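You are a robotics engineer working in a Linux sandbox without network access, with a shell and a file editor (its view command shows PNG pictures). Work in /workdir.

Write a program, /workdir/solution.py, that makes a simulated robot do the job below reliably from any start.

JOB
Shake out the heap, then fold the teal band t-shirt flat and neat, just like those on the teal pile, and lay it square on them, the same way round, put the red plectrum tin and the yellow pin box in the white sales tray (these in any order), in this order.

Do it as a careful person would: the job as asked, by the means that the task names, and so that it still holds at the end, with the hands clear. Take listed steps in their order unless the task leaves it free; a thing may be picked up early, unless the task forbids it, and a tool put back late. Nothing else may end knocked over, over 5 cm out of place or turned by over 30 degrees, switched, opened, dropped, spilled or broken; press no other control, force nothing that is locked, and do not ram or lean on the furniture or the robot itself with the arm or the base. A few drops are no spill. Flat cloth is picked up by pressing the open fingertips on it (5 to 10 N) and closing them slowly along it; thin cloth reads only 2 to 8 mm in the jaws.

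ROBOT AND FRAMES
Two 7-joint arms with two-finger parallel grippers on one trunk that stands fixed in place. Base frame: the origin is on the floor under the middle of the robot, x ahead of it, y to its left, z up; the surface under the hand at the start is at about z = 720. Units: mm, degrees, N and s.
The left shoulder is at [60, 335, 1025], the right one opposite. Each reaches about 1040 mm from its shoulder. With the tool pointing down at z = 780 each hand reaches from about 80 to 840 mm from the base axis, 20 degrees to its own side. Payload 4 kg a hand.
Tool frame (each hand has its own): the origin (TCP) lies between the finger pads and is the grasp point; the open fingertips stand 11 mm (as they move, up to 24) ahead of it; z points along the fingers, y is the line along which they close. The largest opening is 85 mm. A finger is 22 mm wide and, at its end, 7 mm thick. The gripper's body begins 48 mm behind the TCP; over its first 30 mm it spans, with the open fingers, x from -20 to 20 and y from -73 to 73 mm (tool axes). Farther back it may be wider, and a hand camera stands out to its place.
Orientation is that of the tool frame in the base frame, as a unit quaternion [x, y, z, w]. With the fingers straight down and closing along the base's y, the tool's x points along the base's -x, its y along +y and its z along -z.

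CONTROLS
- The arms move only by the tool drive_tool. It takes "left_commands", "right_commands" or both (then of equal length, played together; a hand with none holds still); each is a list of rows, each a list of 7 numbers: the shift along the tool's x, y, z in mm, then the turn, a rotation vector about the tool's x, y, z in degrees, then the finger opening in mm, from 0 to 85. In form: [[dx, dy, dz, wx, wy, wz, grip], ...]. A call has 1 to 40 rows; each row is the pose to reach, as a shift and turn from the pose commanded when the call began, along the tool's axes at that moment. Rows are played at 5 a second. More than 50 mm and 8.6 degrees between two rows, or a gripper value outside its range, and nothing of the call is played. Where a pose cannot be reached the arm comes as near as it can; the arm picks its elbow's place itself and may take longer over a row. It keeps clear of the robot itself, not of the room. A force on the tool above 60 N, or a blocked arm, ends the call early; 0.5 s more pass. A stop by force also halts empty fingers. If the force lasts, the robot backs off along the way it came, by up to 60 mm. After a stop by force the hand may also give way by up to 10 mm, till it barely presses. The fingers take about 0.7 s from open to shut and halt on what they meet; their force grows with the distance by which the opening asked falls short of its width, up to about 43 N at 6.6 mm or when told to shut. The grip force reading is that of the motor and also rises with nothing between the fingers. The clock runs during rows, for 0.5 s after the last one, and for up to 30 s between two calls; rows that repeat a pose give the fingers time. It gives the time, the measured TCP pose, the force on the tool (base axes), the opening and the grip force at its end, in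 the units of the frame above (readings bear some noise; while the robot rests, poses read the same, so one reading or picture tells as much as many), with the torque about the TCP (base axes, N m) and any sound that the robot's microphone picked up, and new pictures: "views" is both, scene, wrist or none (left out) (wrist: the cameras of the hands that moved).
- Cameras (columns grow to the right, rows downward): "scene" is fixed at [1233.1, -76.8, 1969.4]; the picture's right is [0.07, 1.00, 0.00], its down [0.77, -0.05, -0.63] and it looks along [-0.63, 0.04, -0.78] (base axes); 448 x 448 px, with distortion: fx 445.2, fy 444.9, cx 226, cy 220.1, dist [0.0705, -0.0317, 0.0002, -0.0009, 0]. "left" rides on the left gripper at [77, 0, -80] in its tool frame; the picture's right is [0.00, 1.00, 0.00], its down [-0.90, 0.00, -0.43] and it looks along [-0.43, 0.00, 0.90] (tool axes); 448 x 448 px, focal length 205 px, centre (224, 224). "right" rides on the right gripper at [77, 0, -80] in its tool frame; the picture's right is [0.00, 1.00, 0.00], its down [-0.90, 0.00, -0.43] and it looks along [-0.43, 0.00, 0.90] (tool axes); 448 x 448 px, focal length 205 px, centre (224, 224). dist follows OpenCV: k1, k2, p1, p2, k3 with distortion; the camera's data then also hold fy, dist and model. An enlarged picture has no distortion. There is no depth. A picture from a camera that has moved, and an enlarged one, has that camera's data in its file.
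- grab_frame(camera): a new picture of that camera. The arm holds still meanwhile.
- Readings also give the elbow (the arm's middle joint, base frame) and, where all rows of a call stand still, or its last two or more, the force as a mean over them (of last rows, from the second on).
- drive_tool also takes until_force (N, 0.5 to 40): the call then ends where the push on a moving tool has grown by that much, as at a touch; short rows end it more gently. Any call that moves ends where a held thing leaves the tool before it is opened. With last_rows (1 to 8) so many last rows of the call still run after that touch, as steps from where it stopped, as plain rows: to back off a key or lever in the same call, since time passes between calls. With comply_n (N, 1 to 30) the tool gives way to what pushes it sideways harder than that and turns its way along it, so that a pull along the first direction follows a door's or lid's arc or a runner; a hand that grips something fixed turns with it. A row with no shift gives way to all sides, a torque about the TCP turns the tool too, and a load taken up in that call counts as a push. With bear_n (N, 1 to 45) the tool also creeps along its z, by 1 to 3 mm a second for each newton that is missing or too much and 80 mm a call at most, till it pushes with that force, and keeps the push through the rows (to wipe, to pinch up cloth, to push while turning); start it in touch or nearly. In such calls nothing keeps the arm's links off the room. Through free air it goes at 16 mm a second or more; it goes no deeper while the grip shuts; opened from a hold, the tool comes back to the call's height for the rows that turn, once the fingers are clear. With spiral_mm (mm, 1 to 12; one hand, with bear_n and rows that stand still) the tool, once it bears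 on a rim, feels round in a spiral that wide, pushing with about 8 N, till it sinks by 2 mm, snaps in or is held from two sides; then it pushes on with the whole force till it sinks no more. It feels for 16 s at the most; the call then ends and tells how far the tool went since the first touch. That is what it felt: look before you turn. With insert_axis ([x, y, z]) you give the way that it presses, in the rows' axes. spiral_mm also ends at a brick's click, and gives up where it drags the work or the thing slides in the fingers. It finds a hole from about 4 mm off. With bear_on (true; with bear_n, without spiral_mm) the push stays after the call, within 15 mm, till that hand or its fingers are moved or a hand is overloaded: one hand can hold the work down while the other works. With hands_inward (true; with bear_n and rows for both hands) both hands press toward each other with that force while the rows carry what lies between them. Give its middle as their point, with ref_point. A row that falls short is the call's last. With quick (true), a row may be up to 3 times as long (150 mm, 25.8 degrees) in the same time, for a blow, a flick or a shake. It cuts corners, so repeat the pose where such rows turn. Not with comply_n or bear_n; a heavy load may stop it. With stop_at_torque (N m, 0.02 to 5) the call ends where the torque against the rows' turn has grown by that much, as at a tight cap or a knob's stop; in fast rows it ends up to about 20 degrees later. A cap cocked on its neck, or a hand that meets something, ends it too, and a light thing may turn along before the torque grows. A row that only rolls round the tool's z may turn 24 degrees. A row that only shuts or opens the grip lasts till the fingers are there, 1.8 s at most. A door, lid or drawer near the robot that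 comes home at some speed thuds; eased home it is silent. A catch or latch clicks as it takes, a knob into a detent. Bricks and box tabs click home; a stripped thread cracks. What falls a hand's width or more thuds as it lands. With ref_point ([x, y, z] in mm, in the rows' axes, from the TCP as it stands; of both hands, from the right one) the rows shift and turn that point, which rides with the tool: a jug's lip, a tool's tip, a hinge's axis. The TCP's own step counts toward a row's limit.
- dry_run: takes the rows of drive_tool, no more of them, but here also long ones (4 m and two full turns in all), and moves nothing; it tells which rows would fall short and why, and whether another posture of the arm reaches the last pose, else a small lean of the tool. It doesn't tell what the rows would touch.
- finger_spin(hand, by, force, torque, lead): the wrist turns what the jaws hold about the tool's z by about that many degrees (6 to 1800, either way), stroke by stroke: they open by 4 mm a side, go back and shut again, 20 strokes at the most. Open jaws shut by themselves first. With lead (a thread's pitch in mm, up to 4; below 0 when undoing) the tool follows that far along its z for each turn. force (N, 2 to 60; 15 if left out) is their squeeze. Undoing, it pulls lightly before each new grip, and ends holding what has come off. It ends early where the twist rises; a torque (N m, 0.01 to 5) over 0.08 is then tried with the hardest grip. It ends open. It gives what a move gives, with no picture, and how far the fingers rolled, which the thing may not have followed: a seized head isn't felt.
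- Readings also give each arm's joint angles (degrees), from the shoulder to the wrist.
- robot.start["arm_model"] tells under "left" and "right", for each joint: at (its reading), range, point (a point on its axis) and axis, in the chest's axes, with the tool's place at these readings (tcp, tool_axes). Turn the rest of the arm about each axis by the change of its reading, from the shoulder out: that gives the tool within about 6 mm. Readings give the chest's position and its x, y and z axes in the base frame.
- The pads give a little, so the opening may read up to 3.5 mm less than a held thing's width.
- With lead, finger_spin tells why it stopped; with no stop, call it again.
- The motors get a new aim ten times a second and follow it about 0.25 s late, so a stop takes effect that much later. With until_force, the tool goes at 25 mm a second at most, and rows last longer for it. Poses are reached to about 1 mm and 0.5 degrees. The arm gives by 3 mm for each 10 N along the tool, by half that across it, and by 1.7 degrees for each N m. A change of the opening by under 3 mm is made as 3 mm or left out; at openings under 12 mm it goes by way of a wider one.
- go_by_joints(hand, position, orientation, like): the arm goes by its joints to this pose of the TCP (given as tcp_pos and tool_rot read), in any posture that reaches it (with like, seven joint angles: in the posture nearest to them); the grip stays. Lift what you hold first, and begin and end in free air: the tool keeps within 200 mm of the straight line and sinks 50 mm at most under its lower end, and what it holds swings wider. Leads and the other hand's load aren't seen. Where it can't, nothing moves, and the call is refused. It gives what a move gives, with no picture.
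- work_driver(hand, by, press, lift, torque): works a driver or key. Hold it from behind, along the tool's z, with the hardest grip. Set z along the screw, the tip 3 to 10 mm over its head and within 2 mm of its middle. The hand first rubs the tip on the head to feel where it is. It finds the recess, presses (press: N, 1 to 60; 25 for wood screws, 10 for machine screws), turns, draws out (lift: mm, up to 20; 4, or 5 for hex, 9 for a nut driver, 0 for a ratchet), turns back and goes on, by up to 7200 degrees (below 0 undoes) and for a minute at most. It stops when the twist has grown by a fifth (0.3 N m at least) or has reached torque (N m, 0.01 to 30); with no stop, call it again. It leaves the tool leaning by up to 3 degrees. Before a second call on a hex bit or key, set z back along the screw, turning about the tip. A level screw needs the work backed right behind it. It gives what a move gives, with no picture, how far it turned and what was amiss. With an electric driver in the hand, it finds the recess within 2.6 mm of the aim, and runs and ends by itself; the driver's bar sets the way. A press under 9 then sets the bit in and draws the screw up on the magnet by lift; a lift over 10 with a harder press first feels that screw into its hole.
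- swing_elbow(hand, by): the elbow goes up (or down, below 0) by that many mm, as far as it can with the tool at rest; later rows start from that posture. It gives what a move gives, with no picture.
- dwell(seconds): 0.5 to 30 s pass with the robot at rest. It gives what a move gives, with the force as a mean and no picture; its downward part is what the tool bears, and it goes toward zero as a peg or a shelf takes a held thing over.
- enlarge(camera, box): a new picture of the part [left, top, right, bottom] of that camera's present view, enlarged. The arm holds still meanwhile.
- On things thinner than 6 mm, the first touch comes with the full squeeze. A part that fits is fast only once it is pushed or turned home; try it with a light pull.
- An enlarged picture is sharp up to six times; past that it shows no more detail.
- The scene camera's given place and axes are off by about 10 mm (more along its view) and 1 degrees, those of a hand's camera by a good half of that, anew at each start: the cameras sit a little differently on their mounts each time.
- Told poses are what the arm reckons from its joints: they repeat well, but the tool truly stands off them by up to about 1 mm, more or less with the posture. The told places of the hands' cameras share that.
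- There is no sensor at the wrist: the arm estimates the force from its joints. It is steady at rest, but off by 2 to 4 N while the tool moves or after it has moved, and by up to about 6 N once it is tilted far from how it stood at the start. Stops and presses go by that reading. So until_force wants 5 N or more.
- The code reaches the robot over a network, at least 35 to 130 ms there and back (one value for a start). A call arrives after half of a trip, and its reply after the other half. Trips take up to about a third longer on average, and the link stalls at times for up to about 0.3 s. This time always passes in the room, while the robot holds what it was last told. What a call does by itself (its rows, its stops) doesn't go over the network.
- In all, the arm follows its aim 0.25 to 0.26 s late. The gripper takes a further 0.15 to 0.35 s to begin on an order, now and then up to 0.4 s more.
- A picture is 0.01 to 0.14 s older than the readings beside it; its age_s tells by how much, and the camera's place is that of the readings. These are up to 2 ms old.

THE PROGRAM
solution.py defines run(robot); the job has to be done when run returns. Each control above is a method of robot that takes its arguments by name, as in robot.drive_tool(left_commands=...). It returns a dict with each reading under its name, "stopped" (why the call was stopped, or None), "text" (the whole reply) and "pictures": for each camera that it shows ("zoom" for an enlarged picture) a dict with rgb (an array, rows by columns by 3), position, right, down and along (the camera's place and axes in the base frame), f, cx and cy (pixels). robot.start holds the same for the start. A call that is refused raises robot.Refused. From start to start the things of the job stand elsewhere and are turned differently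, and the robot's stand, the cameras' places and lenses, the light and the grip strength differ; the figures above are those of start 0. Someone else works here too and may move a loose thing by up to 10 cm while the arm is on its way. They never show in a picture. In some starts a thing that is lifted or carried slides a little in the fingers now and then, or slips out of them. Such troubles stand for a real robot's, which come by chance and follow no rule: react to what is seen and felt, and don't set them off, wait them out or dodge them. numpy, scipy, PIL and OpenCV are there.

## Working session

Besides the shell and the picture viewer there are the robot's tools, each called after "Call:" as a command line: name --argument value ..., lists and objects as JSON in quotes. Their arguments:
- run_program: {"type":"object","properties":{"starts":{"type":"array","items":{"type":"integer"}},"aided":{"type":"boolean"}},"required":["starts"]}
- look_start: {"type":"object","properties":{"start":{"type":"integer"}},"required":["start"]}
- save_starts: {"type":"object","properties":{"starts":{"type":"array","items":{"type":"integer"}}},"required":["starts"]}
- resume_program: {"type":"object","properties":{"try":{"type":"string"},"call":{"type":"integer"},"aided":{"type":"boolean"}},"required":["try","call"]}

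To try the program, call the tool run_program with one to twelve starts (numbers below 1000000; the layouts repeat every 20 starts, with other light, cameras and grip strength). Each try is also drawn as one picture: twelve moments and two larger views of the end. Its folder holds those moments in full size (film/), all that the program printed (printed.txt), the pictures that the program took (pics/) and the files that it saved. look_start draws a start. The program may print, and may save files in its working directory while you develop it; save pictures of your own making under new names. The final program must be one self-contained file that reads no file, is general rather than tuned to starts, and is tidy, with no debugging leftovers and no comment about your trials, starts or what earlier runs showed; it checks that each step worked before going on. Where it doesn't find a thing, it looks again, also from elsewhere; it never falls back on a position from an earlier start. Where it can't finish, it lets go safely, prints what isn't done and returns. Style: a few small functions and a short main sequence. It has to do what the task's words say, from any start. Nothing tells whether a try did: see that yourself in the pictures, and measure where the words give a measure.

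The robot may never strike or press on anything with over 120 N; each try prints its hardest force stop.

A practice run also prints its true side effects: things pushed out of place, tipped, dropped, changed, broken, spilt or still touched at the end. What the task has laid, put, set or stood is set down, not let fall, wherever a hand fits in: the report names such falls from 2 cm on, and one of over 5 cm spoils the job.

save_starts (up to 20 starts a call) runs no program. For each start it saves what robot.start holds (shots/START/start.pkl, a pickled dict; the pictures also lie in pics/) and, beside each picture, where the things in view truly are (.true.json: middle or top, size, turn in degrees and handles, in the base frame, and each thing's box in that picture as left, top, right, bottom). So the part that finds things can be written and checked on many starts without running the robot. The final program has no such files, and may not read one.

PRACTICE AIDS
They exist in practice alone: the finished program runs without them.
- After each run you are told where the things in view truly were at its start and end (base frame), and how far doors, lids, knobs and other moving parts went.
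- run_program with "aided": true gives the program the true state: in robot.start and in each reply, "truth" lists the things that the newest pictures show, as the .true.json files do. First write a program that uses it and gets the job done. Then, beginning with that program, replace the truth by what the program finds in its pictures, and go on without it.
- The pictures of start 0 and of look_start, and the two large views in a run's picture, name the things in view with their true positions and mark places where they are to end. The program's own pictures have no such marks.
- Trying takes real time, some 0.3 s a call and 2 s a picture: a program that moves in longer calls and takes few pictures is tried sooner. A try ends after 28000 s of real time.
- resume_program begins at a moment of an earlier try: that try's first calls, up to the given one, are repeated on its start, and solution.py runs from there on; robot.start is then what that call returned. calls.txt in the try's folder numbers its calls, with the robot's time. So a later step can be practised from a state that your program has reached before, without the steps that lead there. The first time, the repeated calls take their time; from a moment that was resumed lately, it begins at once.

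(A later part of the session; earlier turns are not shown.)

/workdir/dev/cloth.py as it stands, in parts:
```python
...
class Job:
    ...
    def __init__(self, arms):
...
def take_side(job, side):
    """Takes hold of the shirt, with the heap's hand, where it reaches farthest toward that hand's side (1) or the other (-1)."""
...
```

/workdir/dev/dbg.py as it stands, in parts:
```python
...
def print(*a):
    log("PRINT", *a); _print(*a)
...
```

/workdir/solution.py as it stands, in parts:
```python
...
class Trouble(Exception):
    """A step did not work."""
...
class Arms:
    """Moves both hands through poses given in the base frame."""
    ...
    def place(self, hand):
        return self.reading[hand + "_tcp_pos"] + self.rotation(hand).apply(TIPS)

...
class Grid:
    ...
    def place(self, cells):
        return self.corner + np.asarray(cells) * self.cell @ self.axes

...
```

View /workdir/v/a.png

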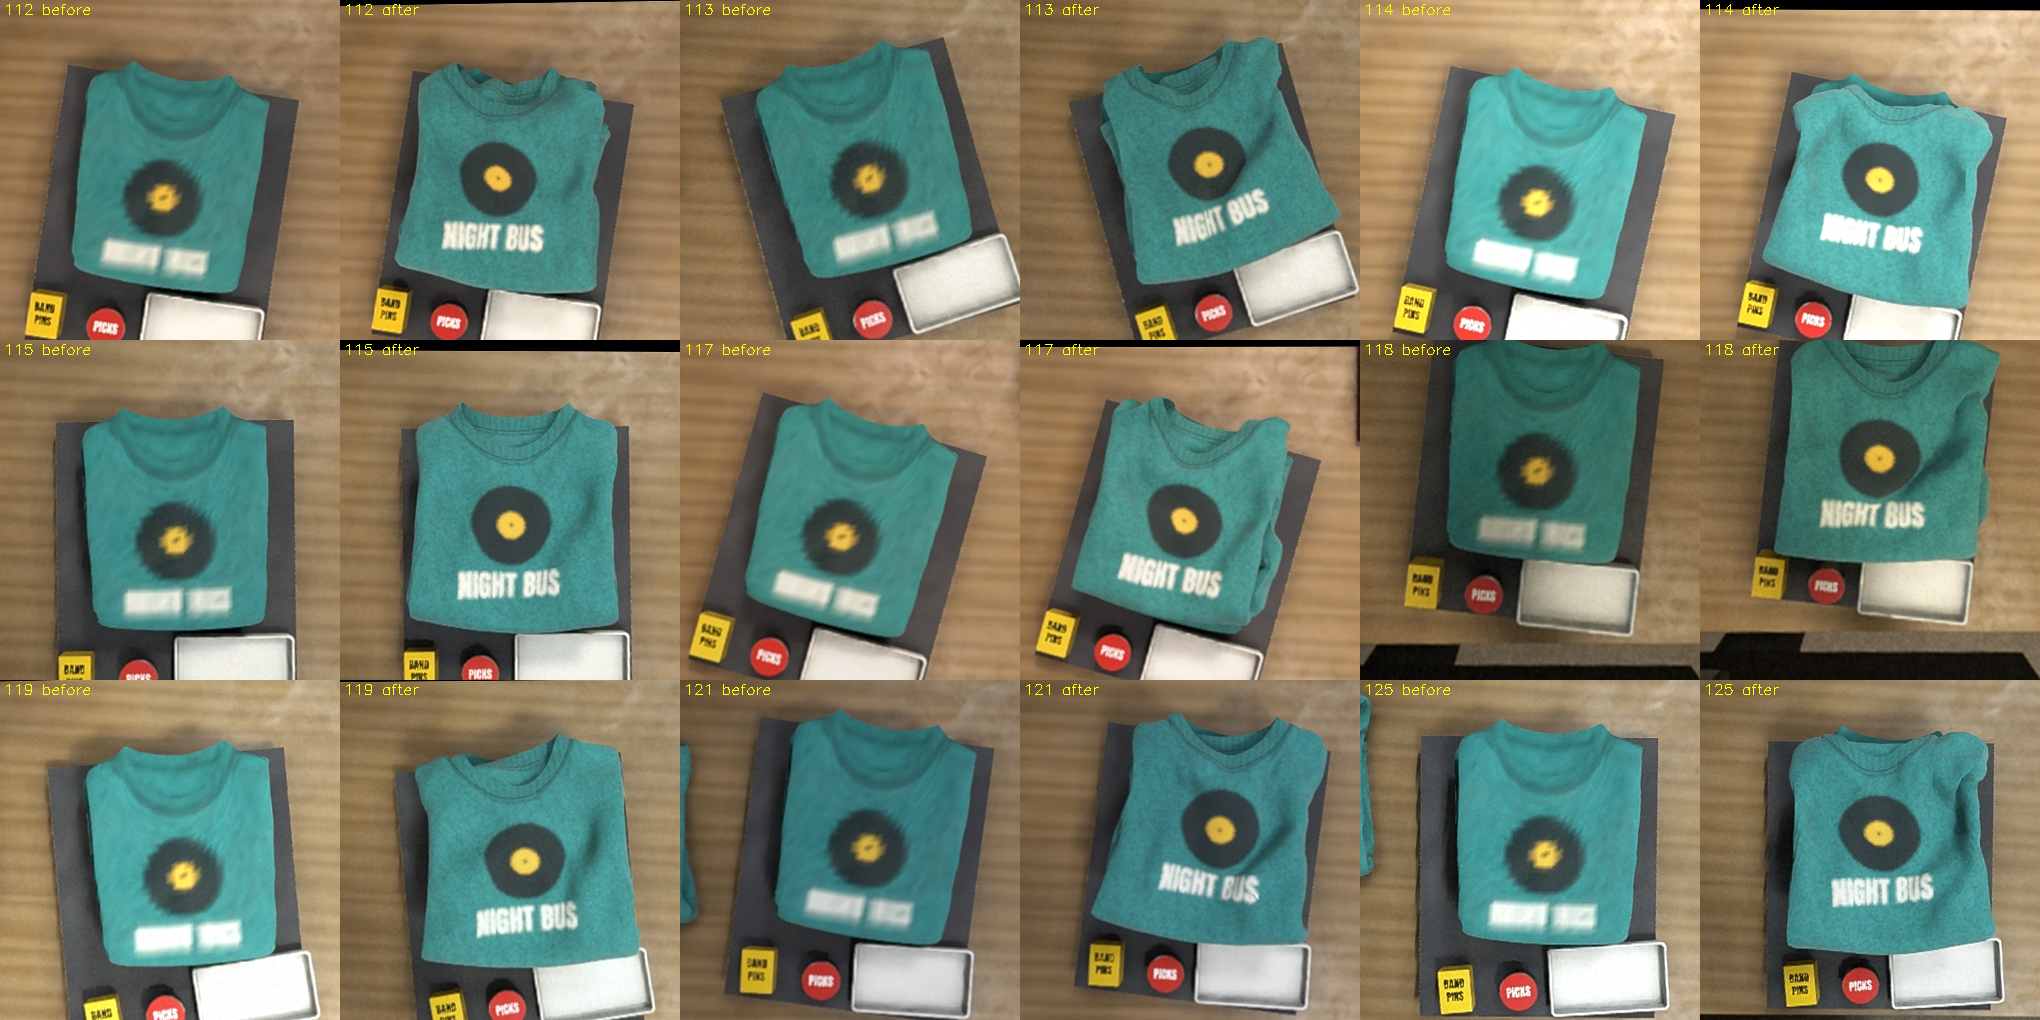

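```bash
cd /workdir && cp solution.py dev/old/solution_050.py; ls runs | tail -25; for r in runs/048_start16 runs/048_start36 runs/048_start56; do echo == $r; cut -c1-150 $r/printed.txt | grep -v "^ *$" | head -70; done; cat dev/dbg.py; cat dev/build.sh
```

```text
046_start36
046_start5
046_start9
048_start12
048_start13
048_start16
048_start19
048_start36
048_start56
049_start1
049_start16
049_start36
049_start5
049_start56
049_start9
050_start112
050_start113
050_start114
050_start115
050_start116
050_start117
050_start118
050_start119
050_start121
050_start125
== runs/048_start16
The folded shirt measures 223 x 201 mm, those on the pile 215 x 186 mm.
== runs/048_start36
The folded shirt measures 220 x 182 mm, those on the pile 210 x 182 mm.
== runs/048_start56
The folded shirt measures 224 x 194 mm, those on the pile 214 x 186 mm.


# ---- development aids ----
import time as _time, pickle as _pickle, traceback as _tb
_T0 = _time.time(); _LOG = open("log.txt", "w"); _print = print; SCENE = {}; JOB = []
def log(*a):
    _print(*a, file=_LOG, flush=True)
def print(*a):
    log("PRINT", *a); _print(*a)
def truth(r, name="teal band t-shirt"):
    for x in r.get("truth") or []:
        if x["name"] == name: return x
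class Spy:
    def __init__(s, robot):
        s.r = robot; s.start = dict(robot.start); s.Refused = robot.Refused; s.n = 0; s.last = dict(robot.start); s.seen = []
        if "arm_model" in s.start and all(h in s.start.get("pictures", {}) for h in ("left", "right", "scene")): SCENE["view"] = View(s.start["pictures"]["scene"])
        else:
            p = dict(f=205.1, cx=224., cy=224., rgb=np.zeros((448, 448, 3)))
            s.start.update({"arm_model": {"left": {"point": [0, [60, 335, 0]]}, "right": {"point": [0, [60, -335, 0]]}}, "pictures": {"left": p, "right": p}})
    def __getattr__(s, name):
        f = getattr(s.r, name)
        def call(**kw):
            try: r = f(**kw)
            except s.Refused as e: log("REFUSED", name, e); raise
            s.n += 1; s.last.update(r)
            t = truth(r); s.seen += r.get('truth') or []
            who = "/".join(x.name for x in _tb.extract_stack() if x.filename.endswith("solution.py") and x.name not in ("call", "move", "play", "run", "move_both", "<lambda>", "<listcomp>", "<dictcomp>", "retry", "shirt_onto_pile", "close_up", "look_down", "__init__", "wrapped", "<module>"))
            if name in ("grab_frame", "enlarge"):
                for c, p in r["pictures"].items():
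                    p = dict(p, hand=kw["camera"], tool=s.last.get(kw["camera"] + "_tool_rot"), all=r.get("truth"), who=who, mount=JOB[0].eyes.mount.get(kw["camera"]) if JOB else None)
                    _pickle.dump((p, t), open(f"pic{s.n:03d}.pkl", "wb"))
                log(f"#{s.n} {name} {kw.get('camera')}", *([t["own_corners"], t["neck"], t["lies_open"], t["top_z"]] if t else ["-", "-"]), "@" + who)
            else:
                hs = [h for h in ("left", "right") if h + "_commands" in kw or kw.get("hand") == h] or ["left", "right"]
                extra = [l for l in r["text"].split("\n") if not l.startswith(("left_", "right_", "chest", "time_s", "left joints", "right joints", "stops so far"))]
                n = max([len(kw.get(h + "_commands", [])) for h in hs])
                log(f"#{s.n} t={r['time_s']} real={_time.time()-_T0:.0f} n={n}", *[f"{h[0]} {r[h+'_tcp_pos']} F{r[h+'_ft_force']} o={r[h+'_opening']} q={[round(q) for q in r[h+'_joint angles']]}" for h in hs], *["!" + e for e in extra if e], "@" + who)
            return r
        return call
def snap(job, target=None, radius=290):
    target = job.bench.above(job.work.spot(215, 0), 20) if target is None else target
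    v = SCENE["view"]; c = v.pixels(target); r = min(220, int(radius * v.focal / np.linalg.norm(target - v.origin)))
    x, y = np.clip(c - r, 0, 448 - 2 * r).astype(int).tolist()
    job.arms.robot.enlarge(camera="scene", box=[x, y, x + 2 * r, y + 2 * r])
def flat(o):
    return {k: ("F", v.origin, v.axis) if isinstance(v, Frame) else v for k, v in o.__dict__.items() if k not in ("arms", "eyes", "bench", "pile", "outline", "grid", "gaps")}
def dump(job):
    _pickle.dump((flat(job), flat(job.bench), flat(job.pile), job.eyes.mount, SCENE["view"].picture | {"rgb": None}), open("bench.pkl", "wb"))
def restore(arms, text):
    import zlib, base64
    j, b, p, mount, scene = _pickle.loads(zlib.decompress(base64.b64decode(text)))
    if "board" not in p:
        p.setdefault("board_size", np.array([320, p.get("board_width", 0)])); f = Frame(*p["frame"][1:]); p["board"] = ("F", f.spot(*p["board_middle"]), f.axis); p["home"] = p["board"][1]; p["added"] = 0
    def make(cls, d):
        o = cls.__new__(cls); o.__dict__.update({k: Frame(*v[1:]) if isinstance(v, tuple) and v[0] == "F" else v for k, v in d.items()}); return o
    job = make(Job, j); job.arms, job.eyes, job.bench, job.pile, job.outline = arms, Eyes(arms), make(Bench, b), make(Pile, p), None
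    job.eyes.mount = mount; b = job.bench; b.grid = Grid(b.origin + 400 * b.ahead, 700, b.ahead, 4)
    taken = morph(b.things, cv2.MORPH_CLOSE, 10) | b.board; b.gaps = (ndimage.distance_transform_edt(~taken) - ndimage.distance_transform_edt(taken)) * 4
    SCENE["view"] = View(scene); JOB[:] = [job]; dump(job)
    return job
def side_view(job, target, radius=140, hand="left"):
    arms = job.arms; left = SIDE[hand] * job.bench.left
    lean = -50 * left; place = target + at(230 * left, 30 if target[2] < 780 else 10)
    try:
        arms.move({hand: [Pose(place + [0, 0, 150], arms.easy_yaw(hand, place, job.bench.ahead), lean), Pose(place, None, lean)]})
        job.eyes.close_up(hand, target, radius)
    except Trouble as t: log("no side view", t)
def after(name, hook):
    real = globals()[name]
    def wrapped(*a, **k):
        out = real(*a, **k); hook(out, *a, **k); return out
    globals()[name] = wrapped
_init = Job.__init__
def _job_init(job, arms):
    _init(job, arms); JOB[:] = [job]; dump(job); p = job.pile
    log("table", round(job.bench.z, 1), job.bench.origin.round(), round(bearing(job.bench.ahead), 1), "work", job.work.origin.round(),
        "pile", p.frame.origin.round(), round(bearing(p.frame.axis), 1), p.size.round(), round(p.top, 1), "board", p.board.origin.round(), p.board_size.round(), "shift", board_shift(job).round())
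Job.__init__ = _job_init
after("box_round", lambda out, *a: log("box", out[0].origin.round(), round(bearing(out[0].axis), 1), out[1].round()))
after("find_thing", lambda out, job, name, *a: log("found", name, out.origin.round(1), round(bearing(out.axis))))
after("lies_flat", lambda out, o, f: log("flat", out, f.origin.round(), round(bearing(f.axis), 1), "print", o.print_shows))
_hem = Outline.hem
def _hem2(o, way):
    out = _hem(o, way); log("likeness", round(out[0], 2), way.round()); return out
Outline.hem = _hem2
def widths(job, f):
    a, b = f.local(job.outline.points).T
    log("widths", [(k, round(b[abs(a - k) < 6].max(initial=0)), round(b[abs(a - k) < 6].min(initial=0))) for k in (30, 100, 170, 250, 330, 400)], round(a.min()), round(a.max()))
after("pinch_sides", lambda out, *a: log("pinched", [v.round() for v in out.values()]))
_fih = fold_in_half
def fold_in_half(job, f, *a):
    widths(job, f); return _fih(job, f, *a)
after('untidiness', lambda out, *a: log('untidy', round(out, 2)))
after('shake', lambda out, job, hands, way: snap(job, job.bench.above(job.work.spot(130, 0), 220), 330) if len(hands) > 1 else None)
after("carry", lambda out, job, p, s, goal, top: (job.arms.move({h: job.rest(h) for h in HANDS}), snap(job, at(goal.origin, top), 170), side_view(job, at(goal.origin, top + 15), 130) if top > 750 else None))
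after("teal_top", lambda out, *a: log("top", out[0].origin.round(), round(bearing(out[0].axis), 1), out[1].round()))
ATTEMPTS = 3
_run = run
def run(robot):
    _run(Spy(robot))
cd /workdir/dev; cat motion.py vision.py calib.py survey1.py survey2.py survey3.py shape.py cloth.py things.py steps.py $* > ../solution.py
```

```bash
cd /workdir && cat dev/dry.py; cat dev/e10.py; cat dev/looks.py; python dev/looks.py 050_start116 6 300 2>&1 | tail -3; ls runs/050_start116 runs/050_start116/film
```

```text
"""Runs the sequence on the kinematic stand-in with made-up outlines."""
import sys, os, pickle, numpy as np, cv2, traceback
sys.path[:0] = ['/workdir/dev', '/workdir']; os.chdir('/workdir/tmp')
import fake, solution as S
from scipy.spatial.transform import Rotation
def load(run, k):
    p, t = pickle.load(open(f'/workdir/runs/{run}/pic{k:03d}.pkl', 'rb'))
    v = S.View(p, p['hand'], Rotation.from_quat(p['tool'])); v.all = p['all']; return v
real = dict(S.__dict__); J0 = S.Job.__init__
def callers(): return [f.name for f in traceback.extract_stack()]
class F2(fake.Fake):
    def drive_tool(s, **kw):
        r = fake.Fake.drive_tool(s, **kw); c = callers(); r['stopped'] = None
        for h in S.HANDS:
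            r[h + '_ft_force'] = [0, 0, 8]
            if kw.get(h + '_commands') and s.held and 'fill_tray' in c: s.st[h + '_opening'] = r[h + '_opening'] = max(r[h + '_opening'], s.held - 1)
        if 'feel_top' in c and 'until_force' in kw: r['stopped'] = 'touch'
        if 'push_board' in c and kw.get('until_force') == 6: r['stopped'] = 'touch'
        return r
for n in [int(a) for a in sys.argv[1:]] or [0, 1, 2, 3, 5, 7, 9, 13, 15, 16, 18, 19]:
    R = F2(n); R.held = 0; V = {k: load(f'006_start{n}', k) for k in (7, 9, 17, 18, 19, 20)}
    th = V[7].all + V[9].all; R.st['truth'] = th
    T = lambda m: max((t for t in th if t['name'] == m), key=lambda t: t['centre'][2])
    fr = lambda t, d=90: S.Frame(t['centre'][:2], S.heading(t['yaw'] + d))
    heap = np.array(T('teal band t-shirt')['centre'][:2]); state = dict(k=0, moved=np.zeros(2), put={})
    def survey(arms, eyes, start):
        S.mount_errors = lambda *a: eyes.mount; S.shared_marks = lambda *a: ()
        ne, to = S.near_edge, S.things_on_table
        S.near_edge = lambda v, h, p, t: ne([V[17], V[19]], h, p, t); S.things_on_table = lambda v, *a: to([V[k] for k in (17, 18, 19, 20)], *a)
        try: return real['survey'](arms, eyes, start)
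        finally: S.near_edge, S.things_on_table = ne, to
    S.survey = survey
    S.feel_top = lambda a, h, p, g: (real['feel_top'](a, h, p, g), 720. if g < 750 else 808.)[1]
    P = fr(T('folded teal t-shirt'))
    S.teal_top = lambda *a: (S.Frame(P.spot(-7, 0) + state['moved'], P.axis), np.array([207., 176.]))
    S.board_under = lambda *a: (fr(T('black merch board')), np.array([320., 268.]))
    def push(job, shift): print('   push', shift.round(), 'depth after', job.bench.depth(job.pile.board.origin + shift).round()); state['moved'] = state['moved'] + shift; real['push_board'](job, shift)
    S.push_board = push
    S.spot_thing = lambda name, *a: state['put'].get(name) or fr(T(name), 0 if name == S.TRAY else 90)
    def take(job, name, *a): R.held = S.SIZES[name][1]; real['take_thing'](job, name, *a)
    def lay(job, name, tray, end, *a): real['lay_in_tray'](job, name, tray, end, *a); R.held = 0; state['put'][name] = S.Frame(tray.spot(end * 28, 0), tray.axis); print('   ', name, tray.spot(end * 28, 0).round())
    S.take_thing, S.lay_in_tray = take, lay
    def carry(job, p, sz, g, top): print('   carry', p.origin.round(), g.origin.round(), 'depths', job.bench.depth(p.origin).round(), job.bench.depth(g.origin).round(), 'clear', job.bench.clearance(g.origin).round()); real['carry'](job, p, sz, g, top)
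    def near(job, f, side, along, *a):
        r = real['nearest'](job, f, side, along, *a)
        if along > -400 and r > along: print('   nearest binds', round(along), round(r))
        return r
    def draw(job, *a): r = real['draw_nearer'](job, *a); print('   drawn', round(r), 'height', round(job.arms.place('left')[2] - 720)); return r
    S.carry, S.nearest, S.draw_nearer = carry, near, draw
    jobs = []
    def init(s, *a): jobs.append(s); J0(s, *a)
    S.Job.__init__ = init
    def outline(s, views, bench, middle, height=3):
        job = jobs[-1]; s.grid = S.Grid(middle, 480, bench.ahead); F = job.work; c = callers()
        circle = lambda c, r: np.array([c + r * S.heading(a) for a in range(0, 360, 20)])
        rect = lambda a0, a1, w, F=F: F.spot(np.array([a0, a1, a1, a0]), np.array([w, w, -w, -w]))
        s.print_shows = False
        if 'take_heap' in c: poly = circle(heap, 90)
        elif 'string_out' in c: poly = circle(middle, 100)
        elif 'draw_on' in c: poly = F.spot(*(S.SHIRT - [55, 0]).T)
        elif 'lay_flat' in c:
            state['k'] += 1; poly = F.spot(*S.SHIRT.T) if state['k'] > 1 else F.spot(*(S.SHIRT * [.8, 1] + [-30 if job.far_hand else 50, 0]).T)
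        elif 'find_packet' in c: poly = rect(-108, 108, 92, S.Frame(middle, F.axis)); s.print_shows = True; s.print = middle + np.outer(np.linspace(-80, 0, 50), F.axis)
        elif 'fold_sides' in c: state['f'] = state.get('f', 0) + 1; poly = rect(-10, 420, 92) if state['f'] > 1 else F.spot(*(S.SHIRT * np.where(S.SHIRT[:, :1] > 400, [1, .5], 1)).T)
        else: poly = F.spot(*S.SHIRT.T)
        m = np.zeros(s.grid.points.shape[:2], 'u1'); cv2.fillPoly(m, [s.grid.cells(poly)[:, ::-1].round().astype('i4')], 1)
        s.mask = m > 0; s.points = s.free = s.grid.points[s.mask]
        s.inside = 2 * (S.ndimage.distance_transform_edt(s.mask) - S.ndimage.distance_transform_edt(~s.mask))
    S.Outline.__init__ = outline
    def loud(s, *a): Exception.__init__(s, *a); print('   TROUBLE', *a, '/'.join(callers()[1:-1]))
    S.Trouble.__init__ = loud
    try:
        S.run(R); j = jobs[-1]; print(n, 'done t', round(R.t), 'work', j.work.origin.round(), round(S.bearing(j.work.axis) - S.bearing(j.bench.ahead)), j.far_hand, 'depth', j.bench.depth(j.work.origin).round(), 'shift', S.board_shift(j).round())
        if n == 16:  # MAP
            b = j.bench; im = np.dstack([b.things * 255, b.board * 255, (b.depth(b.grid.points) > 0) * 90]).astype('u1'); im = cv2.resize(im, None, fx=2, fy=2, interpolation=0)
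            cv2.polylines(im, [(2 * b.grid.cells(j.work.spot(*S.SHIRT.T)))[:, ::-1].round().astype('i4')], True, (255, 255, 0))
            for h in S.HANDS:
                c = tuple((2 * b.grid.cells(j.arms.shoulder[h][:2]))[::-1].round().astype(int).tolist()); cv2.circle(im, c, 978 // 2, (255, 0, 255)); cv2.circle(im, c, 107, (255, 0, 255))
            cv2.imwrite('/workdir/v/a.png', im[::-1, ::-1, ::-1]); print([S.farthest(j, j.work, h, 143, 999) for h in S.HANDS], S.nearest(j, j.work, 143, -200), S.nearest(j, j.work, 79, -200))
    except Exception as e: print(n, traceback.format_exc(limit=-3))


_run, _push = run, push_board
def _say(job, what):
    p = job.pile; t = [x for x in job.arms.reading.get("truth") or [] if x["name"] == "black merch board"]
    print(what, "board", p.board.origin.round(), round(bearing(p.board.axis), 1), "off home", (p.board.origin - p.home.origin).round(), [(x["centre"], x["yaw"]) for x in t])
def push_board(job, shift):
    _push(job, shift); _say(job, f"pushed {shift.round()}")
def run(robot):
    if "truth" not in robot.start:
        return _run(robot)
    job = Job(Arms(robot)); pile = job.pile
    pile.note(pile.outline(job)[0]); _say(job, "start")
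    slide_board(job, pile.board.origin + board_shift(job)); print("rest", board_shift(job))
    return_board(job)
"""looks.py RUN cols size [first last]: the two-handed looks at the work place of a clean run, from above."""
import sys, glob, os, numpy as np, cv2
sys.path.insert(0, '/workdir/dev'); from ends import load, target; import vis
run, cols, size = sys.argv[1], int(sys.argv[2]), int(sys.argv[3]); ims = []
fs = sorted(glob.glob(f'/workdir/runs/{run}/pics/*_zoom.json'), key=lambda f: int(os.path.basename(f).split('_')[0]))[9:]
num = [int(os.path.basename(f).split('_')[0]) for f in fs]
for i, f in enumerate(fs[:-1]):
    if num[i + 1] == num[i] + 1:
        p, q = load(f), load(fs[i + 1]); c = (target(p, 720) + target(q, 720)) / 2
        im = vis.top(p, c, 330, 660 / size, 724)[:size, :size].copy(); cv2.putText(im, str(num[i]), (3, 12), 0, .45, (255, 255, 0), 1); ims.append(im)
if len(sys.argv) > 4: ims = ims[int(sys.argv[4]):int(sys.argv[5])]
vis.grid(ims, cols, '/workdir/v/b.png')
runs/050_start116:
calls.txt
film
film.png
pics
printed.txt
solution.py

runs/050_start116/film:
00_0s.png
01_29s.png
02_70s.png
03_93s.png
04_123s.png
05_153s.png
06_216s.png
07_273s.png
08_339s.png
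09_420s.png
10_581s.png
11_653s.png
```

View /workdir/v/b.png

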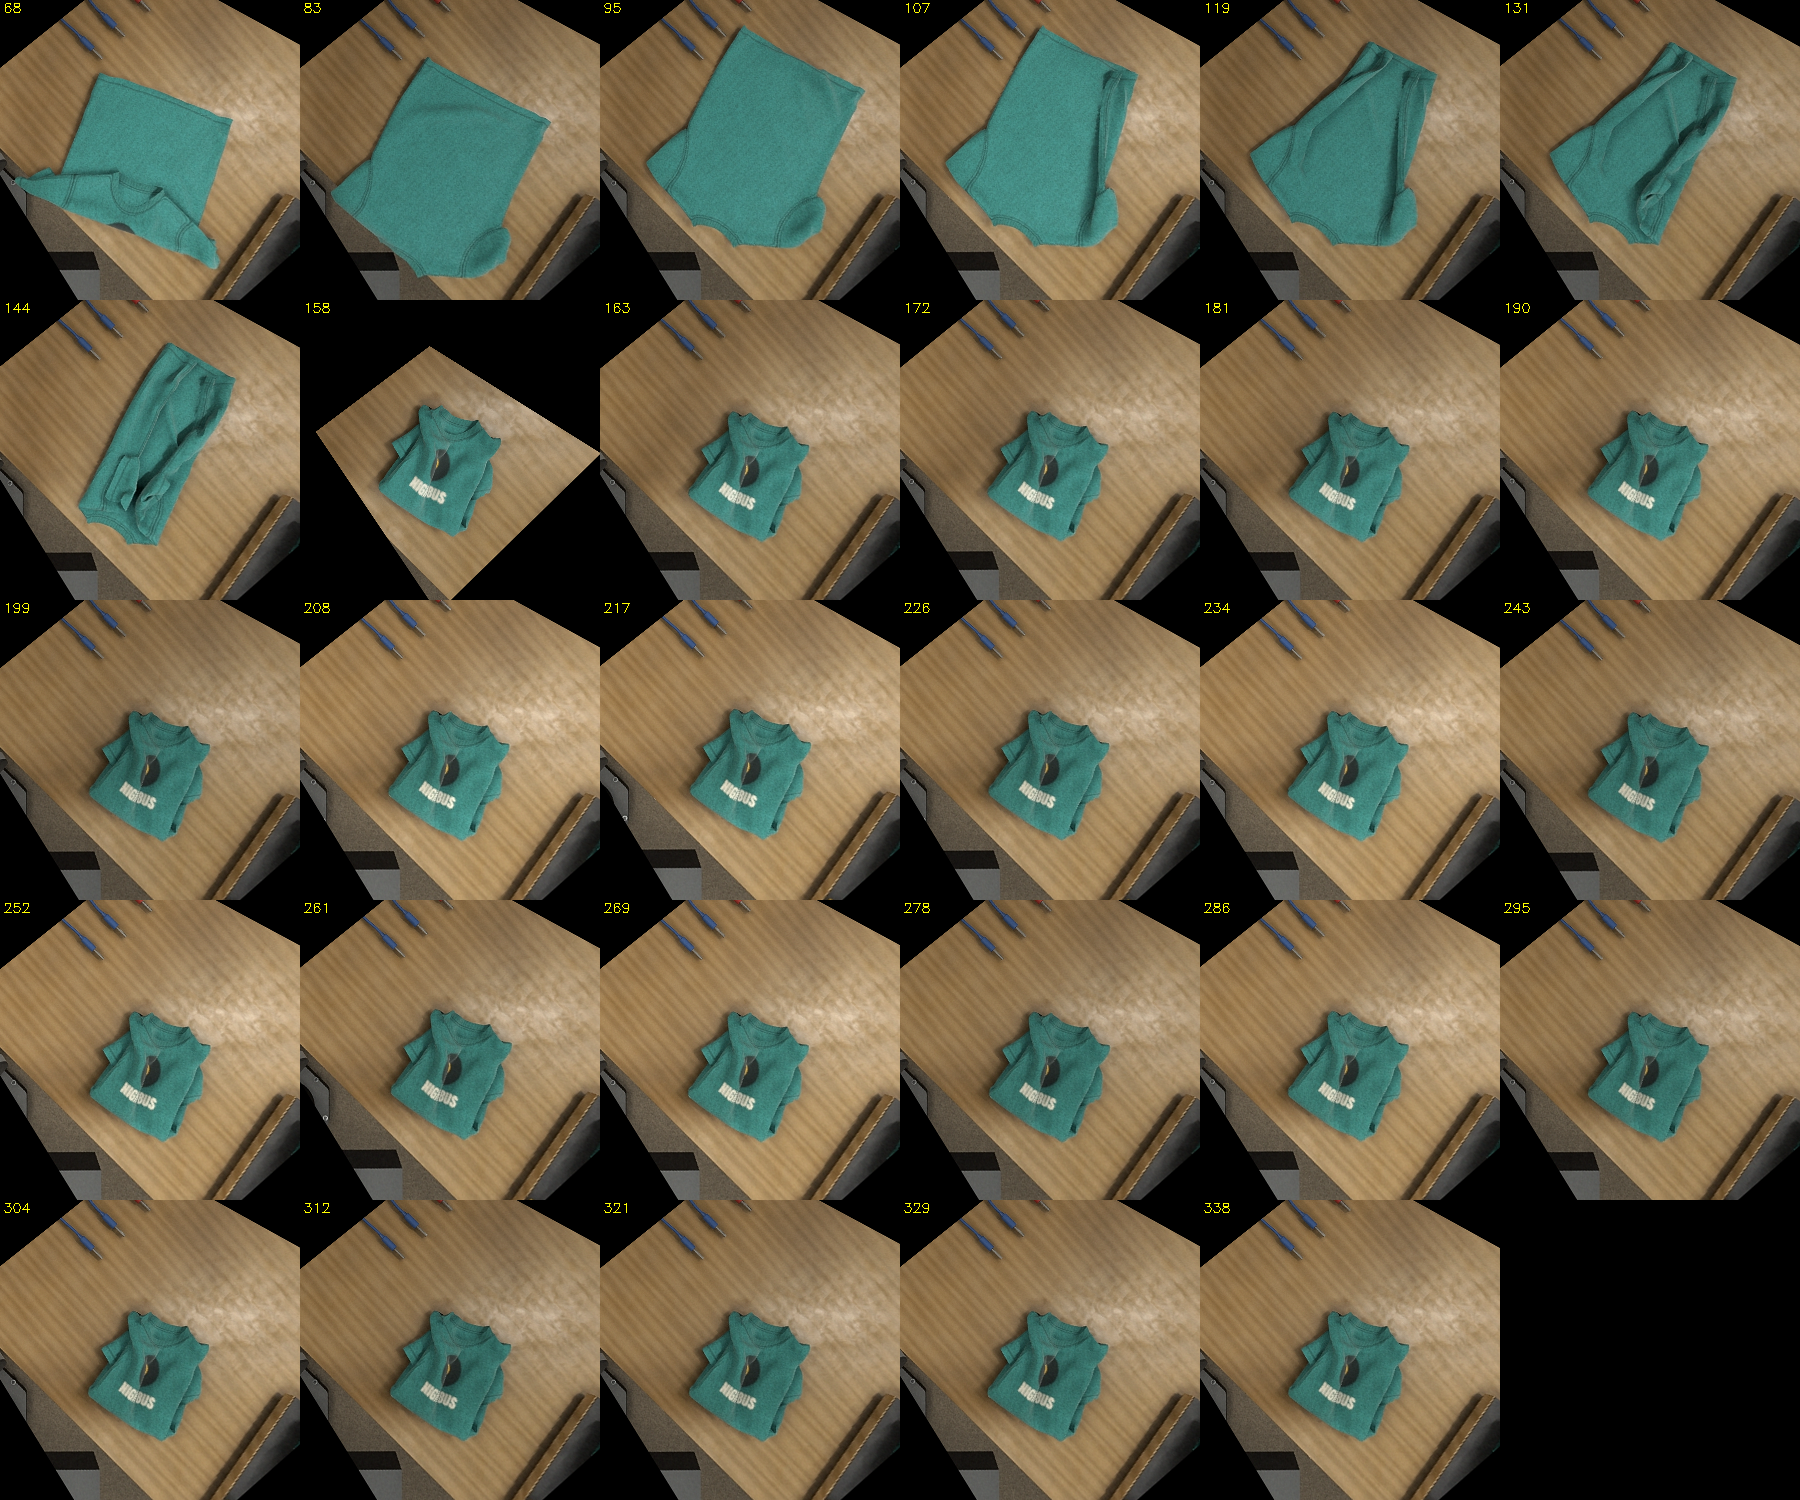

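```bash
cd /workdir && for r in runs/048_start16 runs/048_start36 runs/048_start56; do echo == $r; grep -E "^table|take_side|string_out/pinch" $r/log.txt | cut -c1-260; done; python dev/looks.py 050_start116 4 400 0 12
```

```text
== runs/048_start16
table 719.9 [ 226. -439.] -44.8 work [ 229. -499.] pile [ 141. -913.] -35.3 [215. 186.] 807.4 board [ 115. -895.] [318. 265.] shift [251. 361.]
#31 t=47.5 real=167 n=2 r [497.9, -930.2, 1129.6] F[-1.4, 2.1, 5.1] o=85.1 q=[-59, 45, -17, 31, 14, 77, -4] @shake_out/string_out/pinch_tips/pinch
#32 t=49.0 real=169 n=1 r [499.3, -930.0, 1121.3] F[-0.3, 0.3, -0.2] o=85.1 q=[-58, 46, -17, 31, 14, 77, -4] @shake_out/string_out/pinch_tips/pinch/arrive
#33 t=51.5 real=176 n=5 l [359.9, -463.7, 753.0] F[-3.3, -0.3, -1.0] o=36.1 q=[48, 87, -57, 29, 27, 48, 53] @shake_out/string_out/pinch_tips/pinch
#34 t=52.7 real=188 n=3 l [359.1, -465.0, 745.9] F[-4.1, 0.5, 7.1] o=36.3 q=[48, 88, -57, 29, 27, 47, 54] @shake_out/string_out/pinch_tips/pinch
#35 t=56.6 real=226 n=9 l [361.3, -466.0, 746.8] F[-2.5, 0.4, 9.0] o=3.5 q=[48, 88, -58, 29, 27, 46, 54] @shake_out/string_out/pinch_tips/pinch
#43 t=71.6 real=358 n=6 r [355.2, -440.2, 751.0] F[0.7, 1.4, 0.1] o=36.3 q=[-42, 40, -29, 130, 54, 22, 3] @shake_out/string_out/pinch_tips/pinch
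#44 t=72.7 real=369 n=3 r [355.8, -440.4, 745.7] F[0.6, 1.0, 5.0] o=36.3 q=[-40, 40, -27, 131, 55, 21, 2] @shake_out/string_out/pinch_tips/pinch
#45 t=75.5 real=400 n=9 r [355.9, -440.7, 746.3] F[-1.1, -0.7, 8.4] o=4.4 q=[-40, 40, -27, 130, 55, 21, 2] @shake_out/string_out/pinch_tips/pinch
== runs/048_start36
table 719.2 [ 266. -401.] -46.2 work [ 232. -496.] pile [ 141. -912.] -35.2 [210. 182.] 807.4 board [ 115. -894.] [310. 261.] shift [207. 342.]
#36 t=55.4 real=181 n=2 r [498.8, -893.9, 1127.3] F[-4.6, 1.3, -0.4] o=85.2 q=[-50, 42, 7, 34, -6, 80, 3] @shake_out/string_out/pinch_tips/pinch
#37 t=57.8 real=186 n=5 l [369.2, -493.5, 754.9] F[-1.4, 0.3, 4.8] o=35.6 q=[47, 91, -64, 28, 27, 40, 57] @shake_out/string_out/pinch_tips/pinch
#38 t=59.0 real=198 n=3 l [367.3, -492.2, 744.9] F[-1.7, 1.1, 4.2] o=35.6 q=[48, 92, -64, 28, 27, 40, 57] @shake_out/string_out/pinch_tips/pinch
#39 t=62.0 real=227 n=9 l [367.8, -492.4, 745.3] F[0.9, 2.3, 7.7] o=4.4 q=[47, 92, -64, 29, 27, 39, 57] @shake_out/string_out/pinch_tips/pinch
#45 t=76.8 real=347 n=6 r [357.7, -452.9, 749.5] F[-3.7, -1.1, -1.6] o=36.4 q=[-40, 39, -24, 129, 46, 20, 15] @shake_out/string_out/pinch_tips/pinch
#46 t=78.0 real=357 n=3 r [359.0, -454.4, 744.9] F[-6.1, -1.1, 9.6] o=37.6 q=[-38, 40, -21, 130, 48, 18, 13] @shake_out/string_out/pinch_tips/pinch
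#47 t=80.8 real=385 n=9 r [360.2, -455.4, 746.9] F[-2.8, -3.7, 8.1] o=6.0 q=[-39, 39, -22, 129, 47, 19, 14] @shake_out/string_out/pinch_tips/pinch
== runs/048_start56
table 719.9 [ 246. -421.] -45.1 work [ 246. -506.] pile [ 142. -914.] -34.1 [214. 186.] 808.1 board [ 114. -894.] [313. 267.] shift [253. 360.]
#31 t=53.8 real=190 n=2 r [502.1, -913.1, 1122.1] F[-1.3, 0.4, 1.9] o=85.1 q=[-55, 46, -8, 30, 7, 80, -1] @shake_out/string_out/pinch_tips/pinch
#32 t=56.2 real=195 n=5 l [389.9, -497.6, 756.1] F[2.6, 0.2, 0.4] o=36.0 q=[47, 92, -72, 29, 42, 38, 45] @shake_out/string_out/pinch_tips/pinch
#33 t=57.5 real=207 n=3 l [386.9, -497.7, 746.2] F[0.8, 3.1, 6.1] o=36.0 q=[47, 93, -72, 29, 42, 38, 45] @shake_out/string_out/pinch_tips/pinch
#34 t=75.1 real=353 n=9 l [388.5, -498.0, 746.7] F[2.6, -0.1, 8.0] o=4.0 q=[47, 93, -71, 29, 42, 37, 45] @shake_out/string_out/pinch_tips/pinch
#42 t=91.9 real=493 n=5 r [345.0, -418.3, 750.8] F[-1.0, 0.3, 2.4] o=35.6 q=[-36, 38, -25, 134, 53, 18, -1] @shake_out/string_out/pinch_tips/pinch
#43 t=93.1 real=504 n=3 r [345.1, -419.4, 747.7] F[-1.1, 1.1, 3.8] o=36.0 q=[-35, 38, -23, 134, 54, 17, -2] @shake_out/string_out/pinch_tips/pinch
#44 t=95.9 real=528 n=9 r [345.7, -420.1, 747.3] F[-0.4, -1.9, 8.8] o=4.3 q=[-35, 38, -22, 134, 54, 17, -2] @shake_out/string_out/pinch_tips/pinch
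```

```bash
cd /workdir && for r in runs/048_start16 runs/048_start36 runs/048_start56; do echo == $r; grep -E "fold_in_half|untidy|widths" $r/log.txt | sed -E 's/ F\[[^]]*\]//g; s/ q=\[[^]]*\]//g' | cut -c1-220; done; grep -n "take_side(job, -1)" dev/*.py; ls runs/048_start16 | head -50 | tr '\n' ' '; cat dev/show.py | head -30
```

```text
== runs/048_start16
widths [(30, 91, -88), (100, 89, -89), (170, 87, -88), (250, 91, -92), (330, 87, -90), (400, 83, -85)] -1 428
#119 t=226.0 real=1120 n=7 l [288.0, -429.7, 757.3] o=39.6 r [208.1, -578.5, 752.2] o=40.5 @fold/fold_in_half/fold_in_half/pinch
#120 t=227.2 real=1130 n=3 l [288.4, -427.5, 746.3] o=40.0 r [208.2, -578.0, 747.3] o=40.7 @fold/fold_in_half/fold_in_half/pinch
#121 t=230.3 real=1156 n=9 l [301.6, -438.5, 748.2] o=4.0 r [223.9, -586.4, 748.0] o=4.8 @fold/fold_in_half/fold_in_half/pinch
#122 t=234.8 real=1194 n=16 l [254.6, -409.9, 889.3] o=3.5 r [174.7, -560.8, 894.6] o=4.8 @fold/fold_in_half/fold_in_half/draw_nearer
#123 t=235.6 real=1202 n=1 l [254.6, -409.9, 888.8] o=3.5 r [174.7, -560.9, 894.6] o=4.8 @fold/fold_in_half/fold_in_half/draw_nearer/arrive
#124 t=236.3 real=1210 n=1 l [252.1, -413.4, 898.4] o=3.5 r [175.1, -560.9, 897.9] o=4.8 @fold/fold_in_half/fold_in_half/draw_nearer/arrive
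#125 enlarge scene [[400.0, -568.0, 729.0], [372.0, -608.0, 748.0], [207.0, -572.0, 772.0], [277.0, -424.0, 772.0]] [203.0, -480.0, 873.0] 0.32 895.0 @fold/fold_in_half/fold_in_half/snap
#126 t=240.3 real=1248 n=13 l [460.6, -512.2, 762.4] o=3.5 r [397.1, -683.8, 768.3] o=4.8 @fold/fold_in_half/fold_in_half/turn_over
#127 t=243.7 real=1268 n=8 l [487.9, -524.6, 841.6] o=23.5 r [423.2, -697.2, 842.4] o=23.5 @fold/fold_in_half/fold_in_half/turn_over/let_go
untidy 0.88
== runs/048_start36
widths [(30, 87, -78), (100, 87, -75), (170, 86, -68), (250, 86, -75), (330, 85, -83), (400, 72, -80)] 0 418
#120 t=227.4 real=1167 n=7 l [297.8, -429.5, 754.4] o=40.4 r [211.5, -573.4, 751.3] o=39.6 @fold/fold_in_half/fold_in_half/pinch
#121 t=228.6 real=1177 n=3 l [298.6, -427.5, 746.2] o=40.0 r [212.6, -574.3, 745.4] o=40.8 @fold/fold_in_half/fold_in_half/pinch
#122 t=231.4 real=1206 n=9 l [311.0, -436.7, 746.8] o=7.6 r [226.5, -581.6, 747.6] o=6.0 @fold/fold_in_half/fold_in_half/pinch
#123 t=235.7 real=1245 n=15 l [255.0, -408.9, 891.2] o=3.6 r [171.5, -552.7, 894.2] o=4.8 @fold/fold_in_half/fold_in_half/draw_nearer
#124 enlarge scene [[404.0, -590.0, 735.0], [380.0, -604.0, 746.0], [216.0, -562.0, 766.0], [287.0, -506.0, 789.0]] [199.0, -480.0, 868.0] 0.31 892.0 @fold/fold_in_half/fold_in_half/snap
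#125 t=239.0 real=1274 n=13 l [466.3, -509.9, 767.3] o=3.6 r [400.4, -679.0, 767.0] o=4.8 @fold/fold_in_half/fold_in_half/turn_over
#126 t=242.3 real=1295 n=8 l [492.3, -521.5, 839.6] o=24.4 r [426.2, -693.1, 840.9] o=23.6 @fold/fold_in_half/fold_in_half/turn_over/let_go
untidy 0.86
== runs/048_start56
widths [(30, 90, -96), (100, 90, -95), (170, 92, -91), (250, 93, -87), (330, 93, -81), (400, 80, -75)] -4 428
#116 t=249.7 real=1272 n=7 l [291.4, -436.2, 751.3] o=40.3 r [218.6, -590.6, 751.5] o=39.6 @fold/fold_in_half/fold_in_half/pinch
#117 t=251.1 real=1281 n=3 l [291.7, -437.3, 746.9] o=40.9 r [218.5, -591.3, 747.4] o=39.6 @fold/fold_in_half/fold_in_half/pinch
#118 t=252.3 real=1289 n=3 l [291.9, -437.4, 746.8] o=40.9 r [218.7, -591.2, 746.1] o=39.9 @fold/fold_in_half/fold_in_half/pinch
#119 t=255.2 real=1312 n=9 l [305.5, -447.8, 749.3] o=4.3 r [234.4, -598.6, 747.9] o=5.0 @fold/fold_in_half/fold_in_half/pinch
#120 t=259.8 real=1346 n=16 l [255.5, -421.5, 888.4] o=4.0 r [181.7, -573.7, 895.7] o=4.3 @fold/fold_in_half/fold_in_half/draw_nearer
#121 t=260.6 real=1351 n=1 l [255.4, -421.5, 888.2] o=4.0 r [181.7, -573.6, 895.6] o=4.3 @fold/fold_in_half/fold_in_half/draw_nearer/arrive
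#122 t=261.6 real=1357 n=1 l [252.4, -422.7, 898.9] o=4.0 r [181.4, -573.5, 898.0] o=4.3 @fold/fold_in_half/fold_in_half/draw_nearer/arrive
#123 enlarge scene [[401.0, -590.0, 736.0], [374.0, -600.0, 736.0], [202.0, -575.0, 793.0], [302.0, -456.0, 753.0]] [212.0, -477.0, 875.0] 0.31 893.0 @fold/fold_in_half/fold_in_half/snap
#124 t=265.6 real=1389 n=12 l [464.4, -512.6, 766.0] o=4.0 r [406.9, -685.9, 767.3] o=4.3 @fold/fold_in_half/fold_in_half/turn_over
#125 t=268.3 real=1406 n=8 l [490.7, -526.2, 851.1] o=24.1 r [433.0, -699.9, 842.8] o=24.4 @fold/fold_in_half/fold_in_half/turn_over/let_go
#126 t=269.9 real=1409 n=1 l [490.7, -524.2, 839.0] o=24.1 r [432.9, -699.7, 843.2] o=24.4 @fold/fold_in_half/fold_in_half/turn_over/let_go/arrive
untidy 0.73
dev/cloth.py:235:    take_side(job, -1)
bench.pkl calls.txt film film.png log.txt pic002.pkl pic003.pkl pic005.pkl pic006.pkl pic008.pkl pic009.pkl pic011.pkl pic012.pkl pic013.pkl pic014.pkl pic019.pkl pic023.pkl pic030.pkl pic042.pkl pic048.pkl pic054.pkl pic055.pkl pic063.pkl pic067.pkl pic068.pkl pic076.pkl pic077.pkl pic086.pkl pic087.pkl pic096.pkl pic097.pkl pic106.pkl pic107.pkl pic117.pkl pic118.pkl pic125.pkl pic129.pkl pic130.pkl pic140.pkl pic142.pkl pic143.pkl pic152.pkl pic160.pkl pic162.pkl pic167.pkl pic176.pkl pics printed.txt solution.py """show.py RUN [cols] [size] [first]: scene snaps as they are, left pictures from above."""
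import sys, re, pickle, numpy as np, cv2, os
sys.path.insert(0, '/workdir/dev'); import vis
runs = sys.argv[1].split(','); cols, size, first = [int(a) for a in sys.argv[2:5]] + [4, 400, 0][len(sys.argv[2:5]):]; ims = []
pat = sys.argv[5] if len(sys.argv) > 5 else ''
for run in runs:
  mine = []
  for l in open(f'/workdir/runs/{run}/log.txt'):
    m = re.match(r'#(\d+) enlarge (\w+)', l)
    if not m or not re.search(pat, l.split('@')[-1]): continue
    k, cam = int(m.group(1)), m.group(2); raw = cam == 'scene' or 'side_view' in l
    if cam == 'right' and not raw and 'find' not in l or cam == 'right' and 'find_packet' in l: continue
    p, t = pickle.load(open(f'/workdir/runs/{run}/pic{k:03d}.pkl', 'rb'))
    if raw or not t: im = cv2.resize(p['rgb'], (size, size), interpolation=cv2.INTER_AREA)
    else:
        c = t['centre']; half = 280 if "find" not in l else 170; cell = 2 * half / size
        im = cv2.resize(vis.top(p, c, half, cell, c[2]), (size, size))
        for j, q in enumerate(t['own_corners'] + [t['neck']]):
            px = (int((c[1] + half - q[1]) / cell), int((c[0] + half - q[0]) / cell)); cv2.circle(im, px, 2, (255, 0, 255), -1)
        cv2.line(im, (5, size - 6), (5 + int(50 / cell), size - 6), (255, 255, 255), 1)
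    cv2.putText(im, f"{run} #{k} top {t['top_z'] if t else ''}", (3, 12), 0, .4, (255, 255, 0), 1); mine.append(im)
  ims += mine[first:]
if os.path.exists('/workdir/v/b.png'): os.remove('/workdir/v/b.png')
vis.grid(ims, cols, '/workdir/v/b.png')
```

```bash
cd /workdir && python - <<'E'
import sys; sys.path.insert(0,'dev'); from ed import sub
sub('cloth.py',("    take_side(job, -1)\n","    take_side(job, 1 if job.far_hand else -1)\n"))
open('dev/e11.py','w').write('''

import traceback as _tb
_run, _untidy, _call, _count = run, untidiness, Arms.call, []
class _Late(Exception): pass
def _loud(s, *a):
    Exception.__init__(s, *a); print("   trouble:", *a, "/".join(f.name for f in _tb.extract_stack() if f.filename.endswith("solution.py")))
def _forced(*a):
    _count.append(1); value = _untidy(*a); print("   untidiness", round(value, 2))
    return 9 if len(_count) == 1 else value
def _timed(arms, *a, **k):
    if arms.reading["time_s"] > 720: raise _Late
    return _call(arms, *a, **k)
def _tell(name):
    real = globals()[name]
    def wrapped(job, *a):
        out = real(job, *a); print("  ", name, "done at", job.arms.reading["time_s"], job.arms.place("left").round()); return out
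    globals()[name] = wrapped
def run(robot):
    global untidiness
    if "truth" in robot.start:
        untidiness, Arms.call, Trouble.__init__ = _forced, _timed, _loud
        for name in ("take_side", "take_far_tip", "shake_out", "lay_flat", "stack", "return_board", "fill_tray"): _tell(name)
    try: _run(robot)
    except _Late: print("cut off by the test's time bound")
''')
E
sh dev/build.sh && cp solution.py dev/old/cand_051.py && diff solution.py dev/old/solution_050.py; sh dev/build.sh e11.py && python -c "import solution"
```

```text
864c864
<     take_side(job, 1 if job.far_hand else -1)
---
>     take_side(job, -1)
```

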